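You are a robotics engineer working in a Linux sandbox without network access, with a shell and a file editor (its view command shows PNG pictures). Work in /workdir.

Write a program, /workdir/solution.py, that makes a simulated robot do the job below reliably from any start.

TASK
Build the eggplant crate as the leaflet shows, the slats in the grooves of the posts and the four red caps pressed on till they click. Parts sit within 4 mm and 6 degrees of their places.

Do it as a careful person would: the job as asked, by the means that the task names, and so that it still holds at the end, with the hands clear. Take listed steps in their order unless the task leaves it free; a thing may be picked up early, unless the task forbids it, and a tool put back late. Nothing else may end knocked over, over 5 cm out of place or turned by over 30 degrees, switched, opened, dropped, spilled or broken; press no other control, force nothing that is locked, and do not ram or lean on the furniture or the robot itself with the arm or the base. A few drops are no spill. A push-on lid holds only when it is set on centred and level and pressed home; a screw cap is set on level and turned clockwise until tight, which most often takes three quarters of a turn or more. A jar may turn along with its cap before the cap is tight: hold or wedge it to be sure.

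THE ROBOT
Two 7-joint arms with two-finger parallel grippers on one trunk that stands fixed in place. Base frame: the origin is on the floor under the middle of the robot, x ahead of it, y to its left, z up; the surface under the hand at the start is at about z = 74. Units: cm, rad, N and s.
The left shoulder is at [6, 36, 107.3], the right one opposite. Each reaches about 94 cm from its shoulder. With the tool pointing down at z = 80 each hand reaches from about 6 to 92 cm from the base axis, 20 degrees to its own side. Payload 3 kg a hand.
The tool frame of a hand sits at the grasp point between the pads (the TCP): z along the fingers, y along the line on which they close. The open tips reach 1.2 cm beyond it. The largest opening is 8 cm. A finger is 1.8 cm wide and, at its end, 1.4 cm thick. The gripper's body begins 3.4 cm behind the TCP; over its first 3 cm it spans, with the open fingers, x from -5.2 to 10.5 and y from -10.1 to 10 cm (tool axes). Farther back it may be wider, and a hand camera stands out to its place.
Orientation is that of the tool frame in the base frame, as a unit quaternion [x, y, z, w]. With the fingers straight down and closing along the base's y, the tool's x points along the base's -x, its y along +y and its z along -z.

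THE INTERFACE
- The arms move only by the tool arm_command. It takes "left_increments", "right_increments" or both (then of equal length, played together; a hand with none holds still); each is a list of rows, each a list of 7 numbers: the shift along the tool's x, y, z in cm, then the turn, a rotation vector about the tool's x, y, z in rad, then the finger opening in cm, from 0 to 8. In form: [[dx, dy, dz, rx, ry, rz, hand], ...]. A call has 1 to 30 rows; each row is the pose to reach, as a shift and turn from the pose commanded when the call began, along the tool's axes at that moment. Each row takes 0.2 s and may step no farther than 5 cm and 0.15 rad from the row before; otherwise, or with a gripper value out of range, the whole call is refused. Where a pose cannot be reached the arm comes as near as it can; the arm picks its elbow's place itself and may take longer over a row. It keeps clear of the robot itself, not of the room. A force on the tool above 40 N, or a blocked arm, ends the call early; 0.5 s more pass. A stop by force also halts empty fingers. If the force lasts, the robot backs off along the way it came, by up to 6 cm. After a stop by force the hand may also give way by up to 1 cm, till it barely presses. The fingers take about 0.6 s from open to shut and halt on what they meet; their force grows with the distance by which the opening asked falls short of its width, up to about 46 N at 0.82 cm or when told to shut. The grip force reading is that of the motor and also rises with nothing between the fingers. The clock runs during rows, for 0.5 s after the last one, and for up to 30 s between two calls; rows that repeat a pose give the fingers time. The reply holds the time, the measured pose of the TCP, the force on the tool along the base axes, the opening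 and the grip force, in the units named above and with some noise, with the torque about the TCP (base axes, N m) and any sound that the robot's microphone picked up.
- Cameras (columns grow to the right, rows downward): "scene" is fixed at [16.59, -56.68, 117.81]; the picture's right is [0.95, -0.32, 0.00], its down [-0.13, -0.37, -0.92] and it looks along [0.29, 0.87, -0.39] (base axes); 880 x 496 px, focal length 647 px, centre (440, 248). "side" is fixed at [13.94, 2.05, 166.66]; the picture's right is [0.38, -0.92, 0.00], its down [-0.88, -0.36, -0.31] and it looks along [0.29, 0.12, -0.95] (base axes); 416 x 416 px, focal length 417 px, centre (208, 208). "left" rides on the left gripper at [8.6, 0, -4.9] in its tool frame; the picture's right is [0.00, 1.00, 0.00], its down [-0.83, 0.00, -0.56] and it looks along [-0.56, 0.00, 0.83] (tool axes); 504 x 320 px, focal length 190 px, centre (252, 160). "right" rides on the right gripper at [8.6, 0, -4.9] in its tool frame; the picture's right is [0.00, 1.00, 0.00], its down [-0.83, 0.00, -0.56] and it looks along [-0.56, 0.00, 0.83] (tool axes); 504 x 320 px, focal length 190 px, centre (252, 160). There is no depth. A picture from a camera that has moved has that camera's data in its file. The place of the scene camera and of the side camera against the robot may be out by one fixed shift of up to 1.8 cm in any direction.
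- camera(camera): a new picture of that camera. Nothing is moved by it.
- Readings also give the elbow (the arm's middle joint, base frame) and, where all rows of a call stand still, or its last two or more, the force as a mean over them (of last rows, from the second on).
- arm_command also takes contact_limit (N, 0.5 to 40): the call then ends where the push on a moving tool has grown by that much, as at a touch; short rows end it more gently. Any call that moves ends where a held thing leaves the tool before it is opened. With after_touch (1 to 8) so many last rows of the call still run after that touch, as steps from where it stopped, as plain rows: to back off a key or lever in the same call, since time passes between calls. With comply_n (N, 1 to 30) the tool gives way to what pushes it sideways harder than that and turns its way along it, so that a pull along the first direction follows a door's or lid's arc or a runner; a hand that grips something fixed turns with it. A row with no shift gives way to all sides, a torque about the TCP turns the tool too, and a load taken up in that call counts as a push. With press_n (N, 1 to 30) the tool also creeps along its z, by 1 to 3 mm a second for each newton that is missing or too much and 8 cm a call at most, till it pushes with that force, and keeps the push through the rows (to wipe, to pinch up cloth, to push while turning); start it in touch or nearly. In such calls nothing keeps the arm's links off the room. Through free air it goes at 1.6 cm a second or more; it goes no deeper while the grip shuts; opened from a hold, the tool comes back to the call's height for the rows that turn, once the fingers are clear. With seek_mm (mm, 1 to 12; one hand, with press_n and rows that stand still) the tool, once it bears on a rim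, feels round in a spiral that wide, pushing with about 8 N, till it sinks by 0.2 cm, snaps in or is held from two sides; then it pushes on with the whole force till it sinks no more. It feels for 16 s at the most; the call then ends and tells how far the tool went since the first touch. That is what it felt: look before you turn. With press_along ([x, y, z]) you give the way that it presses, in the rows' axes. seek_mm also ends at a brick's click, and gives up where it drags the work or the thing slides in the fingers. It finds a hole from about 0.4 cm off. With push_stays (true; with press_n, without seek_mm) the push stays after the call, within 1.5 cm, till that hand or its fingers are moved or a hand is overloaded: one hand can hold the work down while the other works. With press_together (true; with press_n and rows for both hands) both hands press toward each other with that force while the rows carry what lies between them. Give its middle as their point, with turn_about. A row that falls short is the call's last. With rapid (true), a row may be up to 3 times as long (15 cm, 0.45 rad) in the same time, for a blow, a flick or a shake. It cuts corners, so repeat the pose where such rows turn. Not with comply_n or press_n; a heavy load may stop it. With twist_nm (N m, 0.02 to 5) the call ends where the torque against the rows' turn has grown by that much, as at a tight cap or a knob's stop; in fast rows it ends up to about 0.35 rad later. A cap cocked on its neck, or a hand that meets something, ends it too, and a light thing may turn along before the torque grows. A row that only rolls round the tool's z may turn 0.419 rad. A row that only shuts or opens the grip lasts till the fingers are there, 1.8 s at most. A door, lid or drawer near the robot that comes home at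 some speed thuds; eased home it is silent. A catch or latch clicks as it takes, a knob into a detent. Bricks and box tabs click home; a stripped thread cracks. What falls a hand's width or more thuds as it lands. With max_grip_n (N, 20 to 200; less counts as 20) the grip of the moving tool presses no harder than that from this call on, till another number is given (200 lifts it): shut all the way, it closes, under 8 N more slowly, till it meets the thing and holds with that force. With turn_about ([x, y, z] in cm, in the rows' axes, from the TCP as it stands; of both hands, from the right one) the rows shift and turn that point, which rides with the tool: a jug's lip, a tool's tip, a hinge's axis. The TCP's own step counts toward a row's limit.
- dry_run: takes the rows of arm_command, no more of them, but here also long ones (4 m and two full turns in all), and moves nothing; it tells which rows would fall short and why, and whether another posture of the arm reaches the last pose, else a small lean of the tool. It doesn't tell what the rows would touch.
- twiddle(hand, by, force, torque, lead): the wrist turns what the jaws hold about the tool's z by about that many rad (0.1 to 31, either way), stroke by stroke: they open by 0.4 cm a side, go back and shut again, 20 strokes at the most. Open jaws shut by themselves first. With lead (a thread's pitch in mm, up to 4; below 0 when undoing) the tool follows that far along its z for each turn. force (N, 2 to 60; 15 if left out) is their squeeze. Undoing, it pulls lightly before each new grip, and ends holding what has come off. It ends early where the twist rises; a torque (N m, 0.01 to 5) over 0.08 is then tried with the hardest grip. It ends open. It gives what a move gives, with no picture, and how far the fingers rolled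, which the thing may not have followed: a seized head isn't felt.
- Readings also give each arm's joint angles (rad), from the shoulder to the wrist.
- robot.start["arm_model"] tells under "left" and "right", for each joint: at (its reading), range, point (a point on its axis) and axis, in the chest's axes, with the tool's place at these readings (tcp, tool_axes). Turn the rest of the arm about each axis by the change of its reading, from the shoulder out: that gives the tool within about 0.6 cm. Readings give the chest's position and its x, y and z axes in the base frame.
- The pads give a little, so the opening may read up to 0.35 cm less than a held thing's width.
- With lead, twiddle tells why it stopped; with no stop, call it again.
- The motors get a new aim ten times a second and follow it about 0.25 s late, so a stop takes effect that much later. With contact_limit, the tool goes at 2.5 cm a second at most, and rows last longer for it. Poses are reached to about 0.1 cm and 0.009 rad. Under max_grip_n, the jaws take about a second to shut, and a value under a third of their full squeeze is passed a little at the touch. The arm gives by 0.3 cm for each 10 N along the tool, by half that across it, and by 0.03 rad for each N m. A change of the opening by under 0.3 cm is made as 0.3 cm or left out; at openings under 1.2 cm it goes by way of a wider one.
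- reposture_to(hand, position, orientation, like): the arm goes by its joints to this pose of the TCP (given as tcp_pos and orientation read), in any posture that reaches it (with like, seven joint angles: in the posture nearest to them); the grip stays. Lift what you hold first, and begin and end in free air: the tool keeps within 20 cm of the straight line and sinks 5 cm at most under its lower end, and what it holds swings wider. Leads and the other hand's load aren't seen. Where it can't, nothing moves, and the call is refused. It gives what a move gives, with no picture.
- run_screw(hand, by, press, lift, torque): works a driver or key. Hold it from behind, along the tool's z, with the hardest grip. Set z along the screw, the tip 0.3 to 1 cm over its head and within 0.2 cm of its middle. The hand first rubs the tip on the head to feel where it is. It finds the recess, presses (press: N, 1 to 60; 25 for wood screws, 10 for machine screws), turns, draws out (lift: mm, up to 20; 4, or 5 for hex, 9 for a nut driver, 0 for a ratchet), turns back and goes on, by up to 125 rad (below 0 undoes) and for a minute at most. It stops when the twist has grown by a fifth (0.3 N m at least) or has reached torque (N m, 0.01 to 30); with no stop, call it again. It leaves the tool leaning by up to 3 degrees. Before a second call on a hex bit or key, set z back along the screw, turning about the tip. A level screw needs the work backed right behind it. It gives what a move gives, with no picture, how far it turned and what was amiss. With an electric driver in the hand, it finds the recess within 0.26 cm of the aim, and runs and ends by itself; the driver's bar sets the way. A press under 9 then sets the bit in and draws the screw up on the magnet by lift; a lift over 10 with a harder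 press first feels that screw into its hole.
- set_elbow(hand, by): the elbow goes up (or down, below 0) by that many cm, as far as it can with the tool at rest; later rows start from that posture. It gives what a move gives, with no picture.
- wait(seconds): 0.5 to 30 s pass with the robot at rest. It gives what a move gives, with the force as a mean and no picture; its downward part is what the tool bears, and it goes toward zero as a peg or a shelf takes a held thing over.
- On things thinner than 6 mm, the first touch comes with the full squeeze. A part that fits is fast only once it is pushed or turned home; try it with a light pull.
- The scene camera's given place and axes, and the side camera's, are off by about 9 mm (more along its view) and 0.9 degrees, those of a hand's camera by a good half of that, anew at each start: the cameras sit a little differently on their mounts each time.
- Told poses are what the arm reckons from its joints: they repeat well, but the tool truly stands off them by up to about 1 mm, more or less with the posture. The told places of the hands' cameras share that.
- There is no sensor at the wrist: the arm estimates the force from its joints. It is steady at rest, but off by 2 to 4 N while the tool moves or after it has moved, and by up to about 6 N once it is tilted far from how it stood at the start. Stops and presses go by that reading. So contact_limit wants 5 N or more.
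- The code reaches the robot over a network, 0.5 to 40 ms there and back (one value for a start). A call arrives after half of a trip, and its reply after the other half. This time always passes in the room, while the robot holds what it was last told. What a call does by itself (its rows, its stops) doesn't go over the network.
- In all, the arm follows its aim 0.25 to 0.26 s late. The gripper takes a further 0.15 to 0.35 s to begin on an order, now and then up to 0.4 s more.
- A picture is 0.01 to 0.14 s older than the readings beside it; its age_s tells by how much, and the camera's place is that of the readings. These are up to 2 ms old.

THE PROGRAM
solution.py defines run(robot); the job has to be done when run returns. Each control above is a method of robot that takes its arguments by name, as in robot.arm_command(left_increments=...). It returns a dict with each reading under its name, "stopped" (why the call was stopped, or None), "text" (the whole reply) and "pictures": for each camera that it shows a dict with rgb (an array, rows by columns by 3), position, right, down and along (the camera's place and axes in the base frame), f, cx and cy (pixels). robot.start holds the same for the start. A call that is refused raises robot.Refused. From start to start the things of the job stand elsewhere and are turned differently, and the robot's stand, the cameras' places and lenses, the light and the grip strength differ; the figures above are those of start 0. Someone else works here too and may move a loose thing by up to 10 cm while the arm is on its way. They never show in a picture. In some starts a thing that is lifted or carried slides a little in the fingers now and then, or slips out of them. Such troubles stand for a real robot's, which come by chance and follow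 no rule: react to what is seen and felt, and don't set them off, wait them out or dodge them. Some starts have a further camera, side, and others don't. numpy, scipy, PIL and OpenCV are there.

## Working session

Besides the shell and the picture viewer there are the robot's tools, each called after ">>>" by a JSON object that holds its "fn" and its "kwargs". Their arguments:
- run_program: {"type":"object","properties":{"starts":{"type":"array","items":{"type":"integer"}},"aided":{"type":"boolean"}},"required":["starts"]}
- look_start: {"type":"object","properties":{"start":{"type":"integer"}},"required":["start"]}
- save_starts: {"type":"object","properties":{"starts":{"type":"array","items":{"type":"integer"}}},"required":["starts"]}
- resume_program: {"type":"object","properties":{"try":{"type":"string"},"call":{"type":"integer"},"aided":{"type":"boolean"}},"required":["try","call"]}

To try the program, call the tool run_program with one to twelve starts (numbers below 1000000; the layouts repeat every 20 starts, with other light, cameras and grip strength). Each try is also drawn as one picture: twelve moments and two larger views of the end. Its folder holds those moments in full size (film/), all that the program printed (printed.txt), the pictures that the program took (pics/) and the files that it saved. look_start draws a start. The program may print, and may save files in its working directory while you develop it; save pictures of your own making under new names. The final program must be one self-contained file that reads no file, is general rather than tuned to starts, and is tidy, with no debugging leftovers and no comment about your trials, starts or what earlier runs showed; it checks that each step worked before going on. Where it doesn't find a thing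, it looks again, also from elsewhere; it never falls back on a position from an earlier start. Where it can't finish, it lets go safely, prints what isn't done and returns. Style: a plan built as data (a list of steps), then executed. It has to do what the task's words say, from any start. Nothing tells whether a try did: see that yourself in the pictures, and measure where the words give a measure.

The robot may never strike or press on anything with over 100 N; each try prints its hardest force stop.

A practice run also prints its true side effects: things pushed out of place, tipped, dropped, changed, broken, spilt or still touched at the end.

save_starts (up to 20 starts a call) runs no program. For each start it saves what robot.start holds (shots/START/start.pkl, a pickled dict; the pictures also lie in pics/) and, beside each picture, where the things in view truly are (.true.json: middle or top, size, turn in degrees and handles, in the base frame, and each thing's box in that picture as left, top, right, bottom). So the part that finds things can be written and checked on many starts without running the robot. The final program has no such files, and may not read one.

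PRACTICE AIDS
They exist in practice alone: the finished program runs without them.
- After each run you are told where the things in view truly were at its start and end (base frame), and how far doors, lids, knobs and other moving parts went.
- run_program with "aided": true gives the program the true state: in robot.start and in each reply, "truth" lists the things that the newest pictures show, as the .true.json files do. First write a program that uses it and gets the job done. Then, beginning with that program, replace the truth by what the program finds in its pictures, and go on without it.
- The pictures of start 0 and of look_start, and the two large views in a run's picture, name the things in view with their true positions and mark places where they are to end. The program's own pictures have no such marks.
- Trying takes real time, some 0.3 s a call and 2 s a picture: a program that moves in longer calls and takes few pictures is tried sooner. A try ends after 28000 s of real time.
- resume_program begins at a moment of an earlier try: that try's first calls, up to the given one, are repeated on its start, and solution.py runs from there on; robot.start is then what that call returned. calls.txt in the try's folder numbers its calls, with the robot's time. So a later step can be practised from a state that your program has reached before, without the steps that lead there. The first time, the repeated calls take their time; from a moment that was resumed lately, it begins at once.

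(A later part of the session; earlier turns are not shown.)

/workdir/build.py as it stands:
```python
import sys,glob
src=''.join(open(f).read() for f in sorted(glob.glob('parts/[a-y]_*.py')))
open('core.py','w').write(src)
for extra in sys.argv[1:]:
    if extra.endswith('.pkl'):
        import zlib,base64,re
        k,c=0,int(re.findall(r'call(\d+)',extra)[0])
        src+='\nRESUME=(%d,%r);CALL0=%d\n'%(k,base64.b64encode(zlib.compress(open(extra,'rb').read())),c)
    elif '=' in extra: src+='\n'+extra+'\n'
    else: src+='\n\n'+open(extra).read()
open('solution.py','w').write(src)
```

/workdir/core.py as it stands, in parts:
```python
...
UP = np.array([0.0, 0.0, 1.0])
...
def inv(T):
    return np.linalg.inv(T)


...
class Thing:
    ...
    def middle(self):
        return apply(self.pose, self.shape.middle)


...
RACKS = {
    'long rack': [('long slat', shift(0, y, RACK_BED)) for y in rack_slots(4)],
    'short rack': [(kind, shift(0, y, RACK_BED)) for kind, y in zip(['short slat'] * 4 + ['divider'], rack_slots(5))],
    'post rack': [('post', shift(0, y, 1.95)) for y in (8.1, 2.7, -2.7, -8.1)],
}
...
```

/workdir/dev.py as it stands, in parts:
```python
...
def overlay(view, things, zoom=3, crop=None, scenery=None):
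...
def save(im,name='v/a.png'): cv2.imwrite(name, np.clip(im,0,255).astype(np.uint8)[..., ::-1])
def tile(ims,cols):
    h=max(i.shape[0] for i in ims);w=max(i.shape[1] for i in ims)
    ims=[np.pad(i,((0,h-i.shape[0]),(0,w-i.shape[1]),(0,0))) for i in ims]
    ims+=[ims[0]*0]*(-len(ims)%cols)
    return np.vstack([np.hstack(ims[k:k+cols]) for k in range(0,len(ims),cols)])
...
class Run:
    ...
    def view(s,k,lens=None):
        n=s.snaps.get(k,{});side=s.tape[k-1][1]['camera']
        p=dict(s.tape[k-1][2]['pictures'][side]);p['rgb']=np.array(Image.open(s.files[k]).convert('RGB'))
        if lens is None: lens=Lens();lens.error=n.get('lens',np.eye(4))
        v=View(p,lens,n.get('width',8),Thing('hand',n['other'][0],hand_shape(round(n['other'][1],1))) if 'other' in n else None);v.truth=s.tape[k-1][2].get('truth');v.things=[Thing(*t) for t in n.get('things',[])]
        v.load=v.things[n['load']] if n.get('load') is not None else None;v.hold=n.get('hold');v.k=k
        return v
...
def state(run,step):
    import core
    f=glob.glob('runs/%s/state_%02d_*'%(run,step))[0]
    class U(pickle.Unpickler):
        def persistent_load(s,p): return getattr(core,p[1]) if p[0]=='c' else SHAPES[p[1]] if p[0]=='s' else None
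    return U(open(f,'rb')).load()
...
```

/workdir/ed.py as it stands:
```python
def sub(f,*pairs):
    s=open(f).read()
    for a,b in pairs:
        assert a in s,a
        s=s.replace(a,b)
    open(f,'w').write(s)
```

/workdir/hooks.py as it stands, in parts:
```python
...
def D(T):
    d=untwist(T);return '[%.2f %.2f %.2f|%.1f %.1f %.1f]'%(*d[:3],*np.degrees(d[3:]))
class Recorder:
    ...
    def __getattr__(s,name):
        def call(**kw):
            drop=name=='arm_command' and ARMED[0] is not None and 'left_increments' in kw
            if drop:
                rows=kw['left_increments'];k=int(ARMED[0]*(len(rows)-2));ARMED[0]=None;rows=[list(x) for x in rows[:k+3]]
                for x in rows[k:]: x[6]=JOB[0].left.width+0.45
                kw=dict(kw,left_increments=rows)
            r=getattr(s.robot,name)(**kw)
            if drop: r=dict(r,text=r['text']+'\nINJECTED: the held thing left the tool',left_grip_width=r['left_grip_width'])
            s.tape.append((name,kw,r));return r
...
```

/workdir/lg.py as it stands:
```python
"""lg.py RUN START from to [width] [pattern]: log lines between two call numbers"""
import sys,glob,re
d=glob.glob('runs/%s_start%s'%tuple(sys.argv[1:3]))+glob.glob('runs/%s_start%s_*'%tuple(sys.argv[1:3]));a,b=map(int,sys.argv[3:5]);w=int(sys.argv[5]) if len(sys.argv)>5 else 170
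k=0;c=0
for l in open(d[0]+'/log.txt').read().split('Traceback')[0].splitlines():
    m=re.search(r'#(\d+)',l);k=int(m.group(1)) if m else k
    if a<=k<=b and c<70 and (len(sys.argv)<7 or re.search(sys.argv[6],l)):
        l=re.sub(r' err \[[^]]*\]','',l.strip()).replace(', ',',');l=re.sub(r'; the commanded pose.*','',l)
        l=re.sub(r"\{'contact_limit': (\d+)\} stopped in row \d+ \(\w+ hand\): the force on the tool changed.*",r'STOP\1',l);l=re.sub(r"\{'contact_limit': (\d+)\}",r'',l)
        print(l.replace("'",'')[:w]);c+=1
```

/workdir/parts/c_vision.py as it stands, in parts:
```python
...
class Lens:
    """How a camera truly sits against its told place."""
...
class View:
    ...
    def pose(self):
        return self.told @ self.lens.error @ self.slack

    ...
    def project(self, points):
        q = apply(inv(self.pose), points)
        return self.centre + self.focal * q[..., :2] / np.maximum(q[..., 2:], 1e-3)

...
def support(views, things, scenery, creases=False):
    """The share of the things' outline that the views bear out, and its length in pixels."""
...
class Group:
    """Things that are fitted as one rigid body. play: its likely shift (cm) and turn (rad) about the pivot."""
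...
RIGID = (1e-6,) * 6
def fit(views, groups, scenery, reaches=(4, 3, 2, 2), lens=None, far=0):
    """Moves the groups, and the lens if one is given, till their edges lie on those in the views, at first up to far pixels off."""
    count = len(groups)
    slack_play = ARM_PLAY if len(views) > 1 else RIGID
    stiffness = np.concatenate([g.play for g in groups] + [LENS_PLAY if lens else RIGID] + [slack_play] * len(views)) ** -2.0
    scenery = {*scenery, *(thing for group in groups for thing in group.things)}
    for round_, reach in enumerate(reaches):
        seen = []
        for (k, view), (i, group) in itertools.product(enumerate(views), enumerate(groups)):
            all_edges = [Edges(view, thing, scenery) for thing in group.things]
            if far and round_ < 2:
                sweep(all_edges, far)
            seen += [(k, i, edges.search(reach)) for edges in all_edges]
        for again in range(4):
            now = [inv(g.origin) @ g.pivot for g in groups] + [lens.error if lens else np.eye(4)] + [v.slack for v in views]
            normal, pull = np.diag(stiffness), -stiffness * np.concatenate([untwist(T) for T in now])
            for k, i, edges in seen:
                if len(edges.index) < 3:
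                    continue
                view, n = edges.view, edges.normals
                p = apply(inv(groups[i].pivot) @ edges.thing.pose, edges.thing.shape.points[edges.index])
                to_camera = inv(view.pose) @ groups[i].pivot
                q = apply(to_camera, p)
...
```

View /workdir/v/a.png

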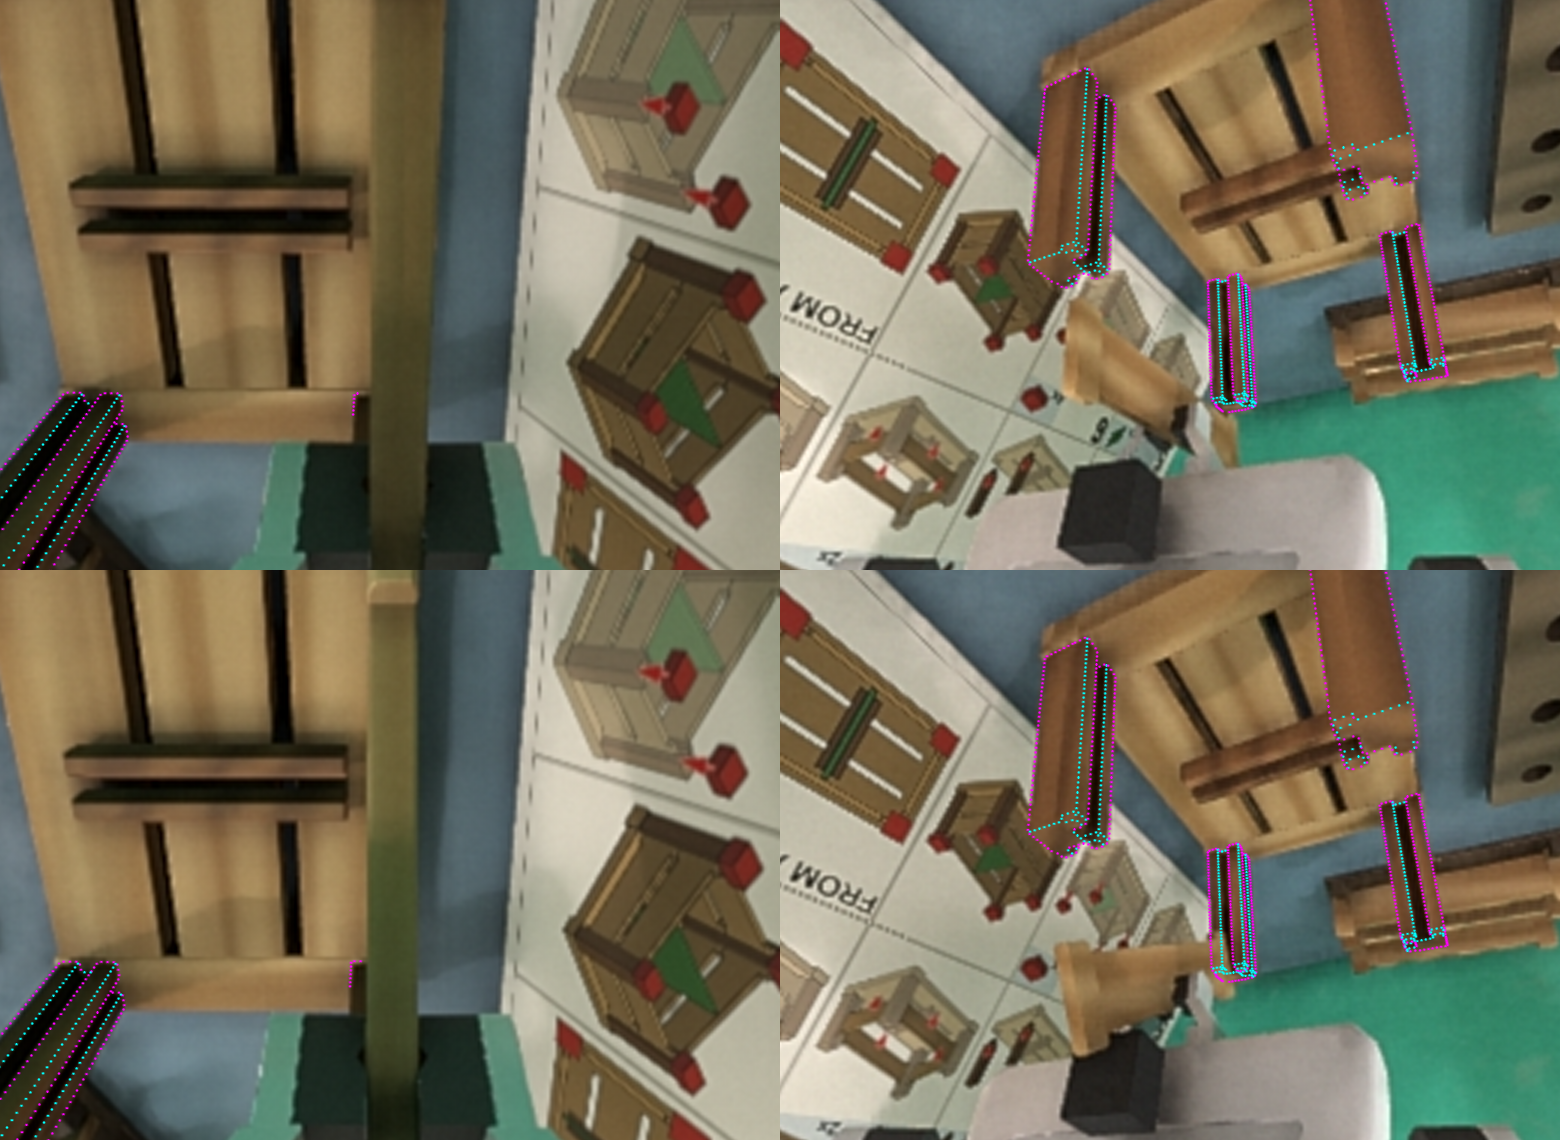

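```bash
cd /workdir && python lg.py 018 45 453 478 170 '^ +#|choose|truth|best cap|post 1' | head -36; echo; python lg.py 018 50 400 446 170 '^ +#|choose|truth|best cap|post 1' | head -44
```

```text
best cap (46.28 29.13 84.81|91.8 -0.1 -1.0) d [-0.04 0.06 0.15|-1.1 -0.2 0.3] 0.88
best cap (46.37 29.18 84.66|-88.4 -0.1 -0.1) d [-0.00 0.04 0.00|-0.0 0.0 0.1] 0.78
choose 1.2 (cap,-1,1) w3.1   cap (35.00 -12.00 74.00|30.0 0.0 0.0) at [35,-12,76,-60,4,2] put [59,30,86,-89,5,0] open 4.6 0.3s
#454 r (41.86 -41.96 106.04|49.5 -9.7 0.3) w 7.99 F [-1.33,-0.48,0.68] ey -65
#456 l (34.98 -12.00 80.46|-59.8 5.2 0.2) w 4.65 F [-0.79,-1.68,0.64] ey 14
best cap (34.83 -12.07 74.00|32.2 0.0 -0.1) d [-0.19 0.03 0.00|-0.1 0.0 2.2] 0.89
#458 l (34.93 -12.03 75.56|-57.9 4.8 0.1) w 4.65 F [0.08,-0.74,0.93] ey 11 
#459 l (34.93 -12.03 75.56|-57.9 4.8 0.1) w 3.04 F [0.02,-0.69,1.0] ey 11
#460 l (34.96 -12.04 78.03|-57.9 4.8 0.1) w 3.04 F [-1.02,-1.06,0.69] ey 12
#463 l (58.71 29.50 88.29|-88.9 4.8 -0.0) w 3.04 F [-0.57,0.21,0.43] ey 29
#464 r (41.90 -41.96 106.03|49.6 -9.9 0.3) w 7.99 F [-0.81,-0.33,0.7] ey -65
#469 r (64.40 14.21 96.95|110.0 -35.2 0.1) w 7.99 F [-2.18,0.46,0.28] ey -15
fit #471 post 1 v2 (58.61 29.50 75.75|-178.4 -0.2 -0.0) d [-0.00 0.00 0.00|-0.1 -0.0 0.5] sup 0.88 359
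best cap (58.71 29.54 86.73|1.0 0.2 2.4) d [0.01 0.03 0.01|2.5 0.0 0.1] 0.75
best cap (58.70 29.40 86.71|0.9 0.1 -1.5) d [-0.00 0.72 0.19|30.6 -0.0 0.0] 0.96
best cap (58.71 29.56 86.74|1.1 0.2 2.7) d [0.00 0.01 0.01|0.3 0.0 0.1] 0.75
#472 l (58.66 29.51 87.25|-88.5 2.4 -0.1) w 3.04 F [0.77,0.33,0.28] ey 29
#473 l (58.72 29.47 87.20|-88.5 1.7 0.1) w 3.04 F [-1.3,0.4,1.4] ey 29 STOP7
#474 l (58.61 29.56 88.24|-88.5 1.9 -0.3) w 3.04 F [-1.14,0.18,0.08] ey 29
#476 l (58.62 29.54 88.17|-88.5 2.4 -0.1) w 3.04 F [-0.19,0.73,1.54] ey 29
fit #478 post 1 v2 (58.62 29.48 75.74|-178.4 -0.2 -0.1) d [-0.00 0.00 0.00|-0.1 -0.0 0.0] sup 0.84 371
best cap (58.54 29.56 86.66|1.7 0.3 0.8) d [-0.01 0.06 0.04|0.5 0.0 0.2] 0.77
best cap (58.55 29.41 86.58|1.5 0.3 -2.5) d [0.00 0.75 0.14|29.1 -0.1 0.0] 0.99
best cap (58.53 29.58 86.67|1.8 0.4 1.0) d [-0.00 0.01 0.01|0.1 0.0 0.1] 0.75

best cap (43.45 4.27 84.67|92.8 -1.8 0.1) d [-0.00 -0.03 -0.00|0.1 -1.7 -0.0] 0.93
best cap (43.44 4.27 84.67|2.4 -0.0 0.1) d [0.02 -0.00 0.00|-0.0 0.0 -0.3] 0.91
choose 6.3 (cap,1,1) w3.1   cap (33.56 43.11 74.00|85.2 0.0 -0.0) at [34,43,76,-13,7,29] put [56,5,86,4,-2,30] open 4.9 0.1s
#402 l (43.41 4.33 91.45|-87.8 35.8 -0.2) w 4.94 F [-0.32,-0.91,0.02] ey 26
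#405 l (33.51 43.11 80.75|-12.9 30.2 -0.0) w 4.94 F [-1.45,0.95,0.16] ey 37
best cap (33.56 43.10 74.00|85.1 -0.0 -0.0) d [-0.01 -0.00 -0.00|-0.0 -0.0 -0.1] 0.99
#407 l (33.66 43.01 75.72|-13.0 29.7 -0.2) w 4.94 F [-1.5,0.57,0.11] ey 36 
#408 l (33.66 43.01 75.73|-13.0 29.7 -0.2) w 3.06 F [-1.55,0.65,0.09] ey 36
#409 l (33.65 43.03 78.24|-13.0 29.7 -0.1) w 3.06 F [-1.73,0.48,-0.33] ey 36
#412 l (55.88 5.10 88.37|4.5 29.7 0.1) w 3.06 F [-1.67,0.78,0.81] ey 25
#414 r (51.03 -7.57 95.71|70.1 -35.1 0.1) w 8.0 F [-1.55,1.15,-0.41] ey -31
truth #415 LOAD d[-0.32,-0.03,-0.26] tilt 0/0.2
fit #416 post 1 v2 (55.82 5.09 75.80|93.9 -0.0 -0.0) d [0.01 -0.02 0.00|0.1 -0.0 -0.5] sup 0.46 279
best cap (55.73 5.00 86.58|94.5 -0.1 -0.2) d [-0.01 -0.04 -0.08|-0.3 0.0 -0.0] 0.39
best cap (54.13 4.88 86.98|94.5 -0.1 32.9) d [0.00 2.06 1.43|64.8 -0.0 -0.0] 0.70
best cap (54.19 4.89 87.00|94.4 -0.1 30.2) d [0.02 1.54 0.42|30.4 0.0 -0.0] 0.48
#417 l (56.55 5.07 87.84|3.9 -0.8 -0.0) w 3.06 F [-0.53,-0.43,-0.35] ey 25
#418 l (56.50 5.20 87.65|3.9 -0.5 -0.0) w 3.04 F [0.6,-0.5,-0.1] ey 25 STOP7
#419 l (56.53 5.25 88.81|3.9 -0.5 -0.0) w 3.04 F [-0.38,0.19,-0.27] ey 25
#421 l (56.57 5.08 88.72|3.9 -0.5 -0.0) w 3.04 F [-0.1,1.13,-1.36] ey 25
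truth #422 LOAD d[-1.41,-0.02,-0.5] tilt 30/0.1
fit #423 post 1 v2 (55.83 5.09 75.78|93.7 -0.1 0.1) d [0.00 -0.01 0.00|0.1 -0.0 -0.2] sup 0.61 368
best cap (55.76 5.03 86.72|93.9 -0.0 0.0) d [0.00 0.03 0.00|0.0 -0.0 -0.0] 0.40
best cap (54.22 4.92 87.62|93.9 0.0 32.9) d [0.00 1.82 2.28|64.9 0.1 -0.0] 0.69
best cap (54.21 4.92 87.62|93.9 0.0 32.9) d [-0.00 1.56 0.90|32.9 0.0 -0.0] 0.39
#424 l (57.22 5.16 87.96|3.8 -33.1 0.2) w 3.04 F [-0.17,-1.07,-0.65] ey 19
#425 l (57.18 5.17 87.02|3.4 -33.2 -0.0) w 3.04 F [0.01,-1.61,3.15] ey 18 
#426 l (57.32 5.14 86.96|3.8 -33.7 -0.4) w 3.04 F [1.27,1.44,27.27] ey 18 {press_n: 30,press_along: [0.5511368233681958,0.0007485138661717845,0.8344145502414293]}
#427 l (57.15 5.20 88.59|3.6 -33.2 -0.1) w 3.04 F [0.56,-1.68,-0.67] ey 19
#428 r (41.80 -42.14 105.57|50.0 -10.6 0.1) w 8.0 F [-0.77,1.92,0.47] ey -33
#430 l (57.20 5.22 89.19|3.6 -33.2 -0.1) w 3.04 F [-1.41,-1.56,-0.56] ey 20
#435 l (34.34 -13.19 77.88|-119.7 -33.5 -0.1) w 3.04 F [-1.38,1.26,-0.62] ey 23
#437 r (41.80 -42.11 105.58|50.0 -10.6 0.1) w 8.0 F [-0.76,2.24,-0.35] ey -33
#442 r (36.85 -22.57 83.60|99.6 -35.0 0.2) w 8.0 F [0.06,2.47,0.27] ey -34
truth #443 LOAD d[-2.49,0.01,0.27] tilt 63/0.3
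best cap (34.92 -12.18 75.70|-29.8 0.1 -1.8) d [0.00 -0.14 0.02|-1.6 -0.0 -0.0] 0.21
best cap (35.08 -11.89 75.84|-29.8 0.1 21.9) d [-0.01 1.03 1.29|54.1 0.1 0.0] 0.67
best cap (35.04 -11.92 75.83|-29.7 0.2 21.5) d [-0.02 0.28 0.14|23.3 0.1 0.1] 0.45
#445 l (34.43 -12.67 77.44|-120.0 -45.4 -0.2) w 3.04 F [-2.2,0.3,-0.2] ey 27  stopped in row 4 (left hand): the force on the tool passed its limit at 40 N (the readings a
#446 l (34.38 -12.72 77.43|-120.0 -45.9 -0.1) w 3.04 F [-2.1,1.4,-1.3] ey 28 STOP7
```

```bash
cd /workdir && python - <<'E'
from ed import sub
sub('parts/c_vision.py',("""    scenery = {*scenery, *(thing for group in groups for thing in group.things)}
""","""    scenery, mount = {*scenery, *(thing for group in groups for thing in group.things)}, views[0].lens.error
"""),("[lens.error if lens else np.eye(4)]","[inv(mount) @ views[0].lens.error]"))
E
python build.py hooks.py; cat > t33.py <<'E'
from dev import *
ims=[]
for d,k,kt in (('018_start45',470,477),('018_start50',415,422)):
    r=Run(d);j=state(d,1);own=r.view(k);T=r.view(kt).things;load=own.load;T=[load if t.kind=='cap' and t.pose[2,3]>86 else t for t in T]
    lens=Lens();lens.error=j.right.lens.error.copy();side=r.view(k+1,lens)
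    crate=[t for t in T if t is not load and t.kind not in RACKS and t.kind!='leaflet' and np.linalg.norm(t.middle[:2]-T[0].middle[:2])<13]
    print('before',support([side],crate,T),D(lens.error),'used',D(r.view(kt+1).lens.error))
    fit([side],[Group(crate,RIGID)],T,(3,2),lens);print('after',support([side],crate,T),D(lens.error),'own',support([own],crate,T))
    for w in (own,side):
        c=w.project(load.middle-UP);h=45 if w is side else 90
        ims.append(overlay(w,crate+[load],4*90/h*0.75,scenery=T,crop=(c[0]-h*1.3,max(c[1]-h,0),c[0]+h*1.3,max(c[1]-h,0)+2*h)))
save(tile(ims,2))
E
python t33.py
```

```text
before (np.float64(0.6762188581327713), np.float64(2202.7029848896004)) [0.09 0.15 0.65|-0.3 0.2 -0.1] used [0.12 0.23 0.63|-0.1 0.3 -0.1]
after (np.float64(0.8689855092961923), np.float64(2215.894424782856)) [0.18 0.14 0.59|-0.3 0.2 -0.2] own (np.float64(0.8434738851024819), np.float64(1872.5346891909214))
before (np.float64(0.8970790286260321), np.float64(1397.1408390036675)) [0.03 0.37 0.99|0.1 0.6 0.2] used [0.08 0.15 0.07|0.1 -0.1 0.2]
after (np.float64(0.9014738752562916), np.float64(1394.5660152630107)) [0.14 0.45 0.97|0.3 0.4 0.1] own (np.float64(0.909426665991491), np.float64(3218.1604467878897))
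```

View /workdir/v/a.png

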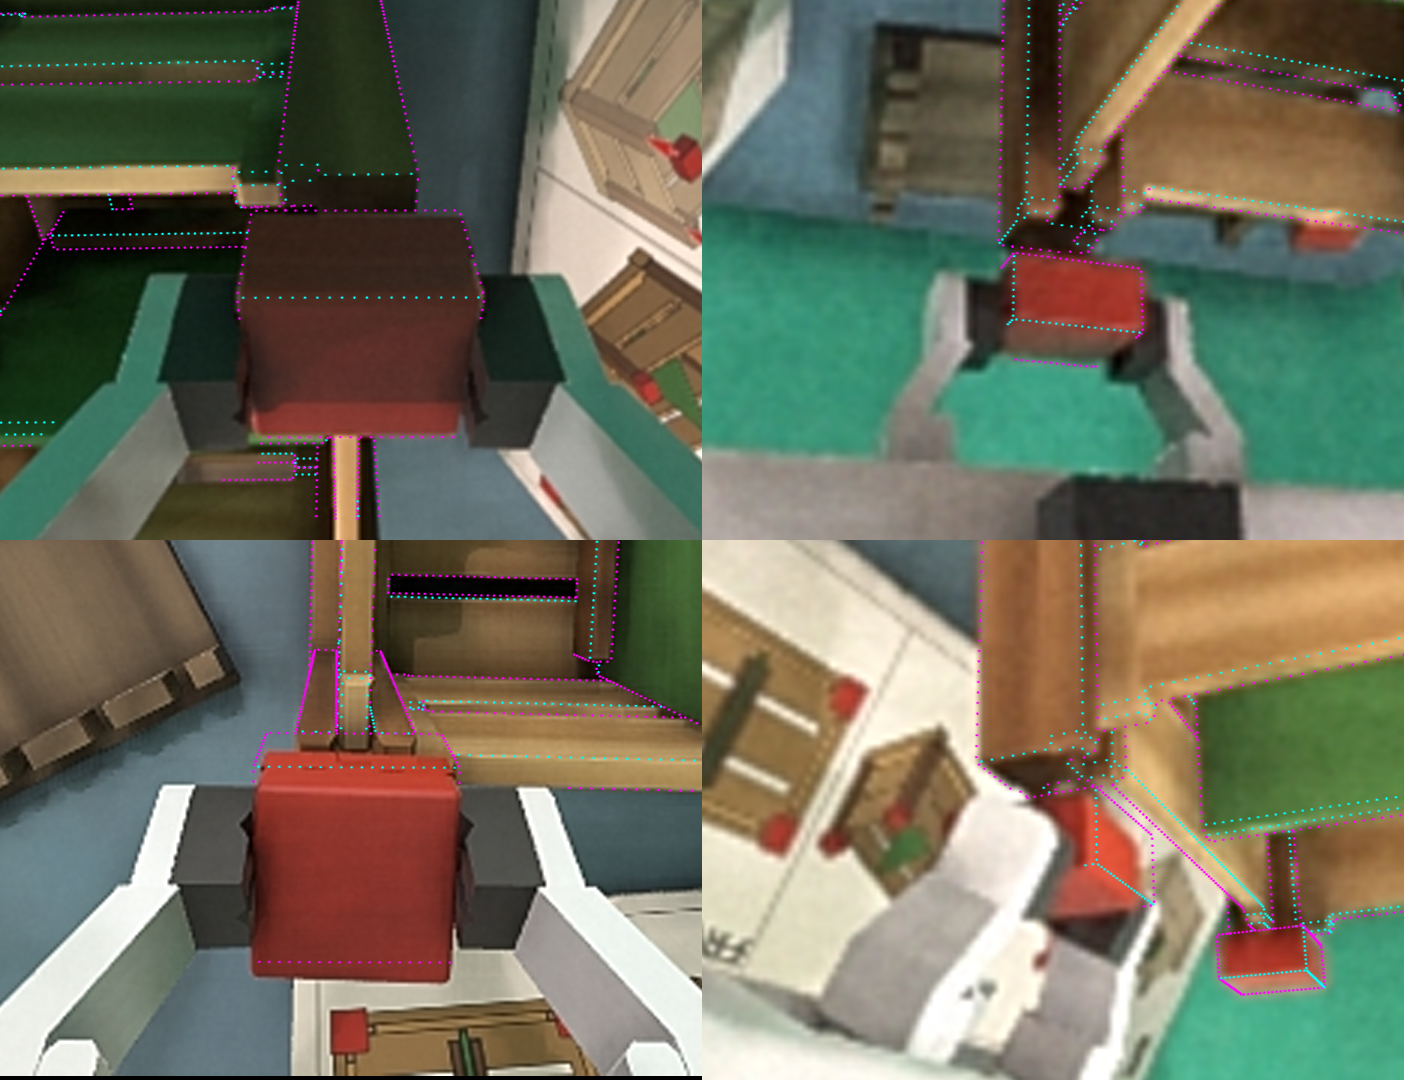

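```bash
cd /workdir && python lg.py 018 45 478 492 150 '^ +#[0-9]+ l' | head -12; python - <<'E'
from dev import *
r=Run('018_start45')
for k in (470,477,484):
    if k in r.snaps:
        v=r.view(k);tr=v.truth;tr=tr['things'] if isinstance(tr,dict) else tr
        print([(t['name'][:12],t['centre'],t['tilt'],t['turn'] if 'turn' in t else '') for t in tr if np.linalg.norm(np.subtract(t['centre'][:2],(58.6,29.5)))<10 ])
print(r.tape[472][2]['text'][-500:])
print(np.round(r.tape[472][1]['left_increments'],2)[:14,:3].tolist())
E
```

```text
#479 l (58.66 29.43 87.24|-88.5 1.5 0.0) w 3.04 F [-0.87,0.33,1.56] ey 29
#480 l (58.73 29.46 87.23|-89.0 1.5 0.0) w 3.04 F [-0.2,-0.3,1.1] ey 29 STOP7
#481 l (58.66 29.37 88.17|-89.1 0.9 -0.1) w 3.04 F [-0.98,0.23,1.69] ey 29
#483 l (58.55 29.36 88.15|-88.5 1.4 0.1) w 3.04 F [-0.6,-0.32,2.26] ey 29
#486 l (58.73 29.49 87.21|-89.1 1.5 0.2) w 3.04 F [-1.07,-0.78,3.66] ey 29
#487 l (58.77 29.36 87.21|-89.0 1.8 0.0) w 3.04 F [-0.1,-1.0,1.3] ey 29 STOP7
#488 l (58.66 29.43 88.18|-89.0 1.7 -0.6) w 3.04 F [-1.71,0.26,1.59] ey 29
#489 l (58.65 29.44 91.17|-89.0 1.7 -0.6) w 3.04 F [-0.52,-0.66,0.55] ey 31
[('corner post', [58.7, 29.6, 80.0], 0, ''), ('long slat', [59.0, 20.1, 82.4], 0, ''), ('short slat', [52.5, 29.4, 78.0], 0, ''), ('long slat', [59.0, 20.1, 78.0], 0, ''), ('short slat', [52.5, 29.4, 82.4], 0, '')]
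[('corner post', [58.7, 29.6, 80.0], 0, ''), ('long slat', [59.0, 20.1, 82.4], 0, ''), ('short slat', [52.5, 29.4, 78.0], 0, ''), ('long slat', [59.0, 20.1, 78.0], 0, ''), ('short slat', [52.5, 29.4, 82.4], 0, '')]
[('corner post', [58.7, 29.6, 80.0], 0, ''), ('long slat', [59.0, 20.1, 82.4], 0, ''), ('short slat', [52.5, 29.4, 78.0], 0, ''), ('long slat', [59.0, 20.1, 78.0], 0, ''), ('short slat', [52.5, 29.4, 82.4], 0, '')]
0.16, -0.31, -0.19]
right_grip_width: 7.99
right_gripper_force: 0.0
right_joint angles: [0.984, 0.838, -0.599, 1.276, 1.127, 1.239, -1.805]
right_elbow: [25.42, -15.21, 123.4]
left joints allow a turn about the tool's z of: [2.269, -4.189]
chest position: [0.02, 0.01, 107.3]
chest axes: [[1.0, 0.0, 0.0], [0.0, 1.0, 0.0], [0.0, 0.0, 1.0]]
stopped in row 5 (left hand): the force on the tool changed by as much as was asked; the commanded pose now lies on the row's line, as far along as the tool got
[[-0.02, -0.03, 0.02], [-0.02, -0.03, 0.16], [-0.03, -0.03, 0.3], [-0.03, -0.03, 0.44], [-0.04, -0.03, 0.59], [-0.04, -0.03, 0.73], [-0.05, -0.03, 0.87], [-0.05, -0.03, 1.07], [-0.05, -0.03, 1.07], [-0.05, -0.03, 1.07]]
```

```bash
cd /workdir && wc -l parts/*.py && cat parts/a_geometry.py parts/b_kit.py
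```

```text
   154 parts/a_geometry.py
   140 parts/b_kit.py
   327 parts/c_vision.py
   116 parts/d_search.py
   358 parts/e_arm.py
   216 parts/f_plan.py
   699 parts/g_job.py
  2010 total
"""Builds the eggplant crate: floor, posts, two rings of slats, divider, caps.

Lengths are in cm, angles in degrees unless a name says otherwise. A pose is a 4 x 4 matrix.
"""
import copy
import itertools
from collections import namedtuple
from contextlib import suppress
from functools import lru_cache

import cv2
import numpy as np
from scipy.ndimage import distance_transform_edt, gaussian_filter1d
from scipy.spatial import ConvexHull, cKDTree
from scipy.spatial.transform import Rotation


# ------------------------------------------------------------------ geometry

UP = np.array([0.0, 0.0, 1.0])
DOWN = np.diag([-1.0, 1.0, -1.0])
SIGNS = (-1, 1)


def unit(v):
    return v / (np.linalg.norm(v, axis=-1, keepdims=True) + 1e-12)


def frame(axes=np.eye(3), origin=(0, 0, 0)):
    T = np.eye(4)
    T[:3, :3], T[:3, 3] = axes, origin
    return T


def shift(x=0.0, y=0.0, z=0.0):
    return frame(origin=(x, y, z))


def turn(axis, degrees):
    return frame(Rotation.from_euler(axis, degrees, degrees=True).as_matrix())


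def upright(x, y, z, yaw=0.0):
    return shift(x, y, z) @ turn('z', yaw)


def inv(T):
    return np.linalg.inv(T)


def apply(T, points):
    return np.asarray(points, float) @ T[:3, :3].T + T[:3, 3]


def twist(v):
    return frame(Rotation.from_rotvec(v[3:]).as_matrix(), v[:3])


def untwist(T):
    return np.r_[T[:3, 3], Rotation.from_matrix(T[:3, :3]).as_rotvec()]


def yaw_of(T):
    return np.degrees(np.arctan2(T[1, 0], T[0, 0]))


def lean_of(T):
    return np.degrees(np.arccos(np.clip(T[2, 2], -1, 1)))


def wrap(degrees):
    return (degrees + 180) % 360 - 180


def apart(A, B):
    """How far two poses lie from each other: (cm, degrees)."""
    d = untwist(inv(A) @ B)
    return np.linalg.norm(d[:3]), np.degrees(np.linalg.norm(d[3:]))


def loft(*levels):
    """The corners of a convex piece given by rectangles (z, x0, x1, y0, y1)."""
    return np.array([(x, y, z) for z, x0, x1, y0, y1 in levels for x in (x0, x1) for y in (y0, y1)], float)


def box(x0, x1, y0, y1, z0, z1):
    return loft((z0, x0, x1, y0, y1), (z1, x0, x1, y0, y1))


def hull_planes(piece):
    planes = ConvexHull(piece).equations
    return planes[np.unique(planes.round(5) + 0.0, axis=0, return_index=True)[1]]


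class Shape:
    """A union of convex pieces, with points along its outer edges."""

    def __init__(self, pieces, spacing=0.25):
        self.pieces = [np.asarray(piece, float) for piece in pieces]
        self.faces = [hull_planes(piece) for piece in self.pieces]
        self.planes = np.vstack(self.faces)
        self.first = np.cumsum([0] + [len(planes) for planes in self.faces[:-1]])
        self.corners = np.vstack(self.pieces)
        self.middle = (self.corners.min(0) + self.corners.max(0)) / 2
        self.radius = np.linalg.norm(self.corners - self.middle, axis=1).max()
        rows = np.vstack([self._sample(number, *edge, spacing) for number, edge in enumerate(self._edges())])
        self.points, self.tangents, self.face_a, self.face_b = (rows[:, k:k + 3] for k in (0, 3, 6, 9))
        self.step, self.from_end, self.edge = rows[:, 12], rows[:, 13], rows[:, 14].astype(int)

    def _edges(self):
        for piece, planes in zip(self.pieces, self.faces):
            on = abs(piece @ planes[:, :3].T + planes[:, 3]) < 1e-4
            for a, b in itertools.combinations(range(len(planes)), 2):
                ends = piece[on[:, a] & on[:, b]]
                if len(ends) >= 2:
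                    along = ends @ np.cross(planes[a, :3], planes[b, :3])
                    yield ends[along.argmin()], ends[along.argmax()], planes[a, :3], planes[b, :3]

    def _sample(self, number, start, end, a, b, spacing):
        length, tangent = np.linalg.norm(end - start), unit(end - start)
        count = int(round(length / spacing))
        along = (np.arange(count) + 0.5) * length / max(count, 1)
        points = start + np.outer(along, tangent)
        free = np.maximum(*(self.depth(points + 0.02 * way) for way in (np.cross(a, tangent) + a, np.cross(tangent, b) + b))) <= 0
        same = np.tile(np.r_[tangent, a, b, length / max(count, 1)], (count, 1))
        return np.c_[points, same, np.minimum(along, length - along), np.full(count, number)][free]

    def depth(self, points):
        """How deep each point lies in the shape; below 0 outside it."""
        return -np.maximum.reduceat(points @ self.planes[:, :3].T + self.planes[:, 3], self.first, axis=1).min(1)

    def hides(self, eye, points, grown=-0.002):
        """Which of the points this shape covers when seen from eye, all in the shape's frame."""
        rays, to_middle = unit(points - eye), self.middle - eye
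        near = to_middle @ to_middle - (rays @ to_middle) ** 2 < (self.radius + 0.3) ** 2
        hidden = np.zeros(len(points), bool)
        if near.any():
            rate = (points[near] - eye) @ self.planes[:, :3].T
            t = -(self.planes[:, :3] @ eye + self.planes[:, 3] - grown) / np.where(rate == 0, 1e-12, rate)
            enter = np.maximum.reduceat(np.where(rate < 0, t, 0), self.first, axis=1)
            leave = np.minimum.reduceat(np.where(rate >= 0, t, 1), self.first, axis=1)
            hidden[near] = (np.maximum(enter, 0) < np.minimum(leave, 1)).any(1)
        return hidden


class Thing:
    """A shape at a pose in the base frame."""

    def __init__(self, kind, pose, shape=None):
        self.kind, self.pose, self.shape = kind, pose, shape or SHAPES[kind]

    @property
    def middle(self):
        return apply(self.pose, self.shape.middle)


# ------------------------------------------------------------------ the kit and the hand

TABLE = 74.0
TABLE_AREA = (20, -26), (95, 70)
DECK = 1.8                              # top of the crate's floor
CORNER = (9.5, 6.2)                     # the sockets, from the floor's middle
POST_HEIGHT, TENON, SLAT_HEIGHT, DIVIDER_HEIGHT, CAP_HEIGHT, CAP_DEPTH = 9.7, 1.5, 4.4, 8.2, 1.55, 0.8
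LONG, SHORT = 17.8, 11.2
RACK_BED, RACK_PITCH = 0.8, 3.4


def floor_shape(socket=0.73):
    x, y = CORNER
    pieces = [box(-8.1, 8.1, -2.2, 2.2, 0, DECK)]
    for a in SIGNS:
        pieces += [box(a * 8.1, a * 10.9, socket - y, y - socket, 0, DECK), box(-8.1, 8.1, a * 3.0, a * 7.4, 0, DECK),
                   box(a * 0.5, a * 1.23, -4.95, 4.95, DECK, 3.2)]
        for b in SIGNS:
            beside = b * (y - socket), b * (y + socket), 0, DECK
            pieces += [box(a * 8.1, a * 10.9, b * (y + socket), b * 7.6, 0, DECK),
                       box(a * 8.1, a * (x - socket), *beside), box(a * (x + socket), a * 10.9, *beside)]
    return Shape(pieces)


def post_shape(groove=0.4, tenon=0.665, bevel=0.12):
    """Origin in the middle of the shoulder; the grooves face +x and +y."""
    def lip(x0, x1, y0, y1):
        return loft((0, x0, x1, y0, y1), (POST_HEIGHT - 0.28, x0, x1, y0, y1),
                    (POST_HEIGHT, x0 + bevel, x1 - bevel, y0 + bevel, y1 - bevel))
    tip = tenon - bevel
    return Shape([box(-1.2, 0.5, -1.2, 0.5, 0, POST_HEIGHT),
                  lip(0.38, 1.2, -1.2, -groove), lip(-1.2, -groove, 0.38, 1.2), lip(groove, 1.2, groove, 1.2),
                  loft((0, -tenon, tenon, -tenon, tenon), (0.3 - TENON, -tenon, tenon, -tenon, tenon), (-TENON, -tip, tip, -tip, tip))])


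def board(x0, x1, height, bevel=0.08):
    whole, slim = (x0, x1, -0.35, 0.35), (x0 + bevel, x1 - bevel, bevel - 0.35, 0.35 - bevel)
    return loft((0, *slim), (0.3, *whole), (height - 0.3, *whole), (height, *slim))


def slat_shape(length):
    """Origin in the middle of the foot, x along the slat."""
    end = length / 2
    return Shape([box(1.6 - end, end - 1.6, -0.35, 0.35, 0.5, SLAT_HEIGHT - 0.5),
                  board(-end, 1.6 - end, SLAT_HEIGHT), board(end - 1.6, end, SLAT_HEIGHT)])


def cap_shape(outer=1.53, inner=1.25):
    """Origin in the middle of the socket's rim."""
    walls = [box(a * inner, a * outer, -outer, outer, 0, CAP_DEPTH) for a in SIGNS]
    walls += [box(-inner, inner, a * inner, a * outer, 0, CAP_DEPTH) for a in SIGNS]
    return Shape([box(-outer, outer, -outer, outer, CAP_DEPTH, CAP_HEIGHT), *walls], 0.15)


def rack_slots(count):
    return [RACK_PITCH * ((count - 1) / 2 - k) for k in range(count)]


def rack_shape(length, count):
    end, side = length / 2, RACK_PITCH * count / 2 - 0.1
    cuts = [side] + [y + d for y in rack_slots(count) for d in (0.5, -0.5)] + [-side]
    return Shape([box(-end - 0.35, end + 0.35, -side, side, 0, 0.62)] +
                 [box(a * (end - 1.3), a * (end - 0.3), y0, y1, 0.62, 2.07) for a in SIGNS for y0, y1 in zip(cuts[::2], cuts[1::2])])


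SHAPES = {
    'floor': floor_shape(),
    'post': post_shape(),
    'long slat': slat_shape(LONG),
    'short slat': slat_shape(SHORT),
    'divider': Shape([board(-5.67, 5.67, DIVIDER_HEIGHT, 0.06)]),
    'cap': cap_shape(),
    'post rack': Shape([box(-2.3, 2.3, -10.8, 10.8, 0, 1.95), box(-8.05, -2.3, -10.8, 10.8, 0, 0.4)]),
    'long rack': rack_shape(LONG, 4),
    'short rack': rack_shape(SHORT, 5),
    'leaflet': Shape([apply(shift(z=0.55) @ turn('y', 30), box(0, 0.15, -20.9, 20.9, 0, 30.3))], 0.5),
}

# The parts: how many there are, and what they look like.
KIT = {'long slat': (4, 'wood'), 'post': (4, 'wood'), 'short slat': (4, 'wood'), 'divider': (1, 'green'), 'cap': (4, 'red')}
QUARTERS = (0, 90, 180, 270)


def turns_of(kind, yaws, flips=(0,)):
    """Turns of a part about its middle."""
    middle = shift(*SHAPES[kind].middle)
    return [middle @ turn('z', yaw) @ turn('x', flip) @ inv(middle) for flip in flips for yaw in yaws]


# The turns that leave a part the same, and those that leave it nearly the same to look at.
ALIKE = {'post': [np.eye(4)], 'cap': turns_of('cap', QUARTERS),
         **{kind: turns_of(kind, (0, 180), (0, 180)) for kind in ('long slat', 'short slat', 'divider')}}
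MISTAKABLE = {'post': [shift(z=z) @ T for z in (0, -1.5, 1.5) for T in turns_of('post', QUARTERS, (0, 180))],
              'cap': turns_of('cap', (0, 90), QUARTERS),
              **{kind: [shift(x, 0, z) for x in (0, -1.5, 1.5) for z in (0, -0.5, 0.5)] for kind in ('long slat', 'short slat', 'divider')}}

# What each rack holds when it is full, and where.
RACKS = {
    'long rack': [('long slat', shift(0, y, RACK_BED)) for y in rack_slots(4)],
    'short rack': [(kind, shift(0, y, RACK_BED)) for kind, y in zip(['short slat'] * 4 + ['divider'], rack_slots(5))],
    'post rack': [('post', shift(0, y, 1.95)) for y in (8.1, 2.7, -2.7, -8.1)],
}

# The hand camera on its mount, in the tool frame.
MOUNT = frame(np.array([(0, 1, 0), (-0.8268, 0, -0.5625), (-0.5625, 0, 0.8268)]).T, (8.6, 0, -4.9))

HAND_BODY = [
    loft((-3.4, -1.7, 1.7, -9.4, 9.4), (-4.5, -2.0, 2.0, -10.3, 10.1), (-9.0, -3.2, 3.2, -10.3, 10.2), (-12.5, -3.2, 3.2, -9.5, 10.2)),
    box(-5.25, -2.0, -1.7, 1.7, -8.2, -4.5),                                            # box on its back
    np.array([(x, y, z) for x, z in ((9.25, -4.8), (11.1, -7.2), (9.2, -8.6), (7.4, -6.1)) for y in (-1.25, 1.25)]),    # camera
    np.array([(x, y, z) for x, z in ((2.5, -9.0), (8.0, -6.7), (8.4, -7.7), (2.9, -10.0)) for y in (-0.5, 0.5)]),       # its stalk
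    box(-6.0, 5.0, -9.3, 5.0, -16.0, -10.7), box(-6.0, 6.0, -6.0, 6.0, -27.0, -16.0),   # wrist
]


def finger_pieces(opening):
    half = opening / 2
    return [piece * (1, side, 1) for side in SIGNS for piece in (
        box(-0.9, 0.9, half, half + 1.4, -0.7, 1.2),
        loft((-0.6, -0.95, 0.95, half + 0.5, half + 1.45), (-2.3, -1.05, 1.05, half + 0.3, half + 2.55),
             (-3.5, -1.05, 1.05, half + 0.3, half + 2.55)))]


@lru_cache(maxsize=None)
def finger_shape(opening):
    return Shape(finger_pieces(opening), 1.0)


def pad_shape():
    """The dark pads of the open fingers as the hand's camera sees them, without their rounded inner edges."""
    shape = Shape([loft((-0.55, -0.9, 0.9, 4 * side, 4.87 * side), (0.96, -0.9, 0.9, 4 * side, 4.96 * side)) for side in SIGNS], 0.15)
    shape.step = shape.step * (abs(shape.points[:, 1]) > 4.25)
    return shape


@lru_cache(maxsize=None)
def hand_shape(opening):
    return Shape(HAND_BODY + finger_pieces(opening), 3.0)
```

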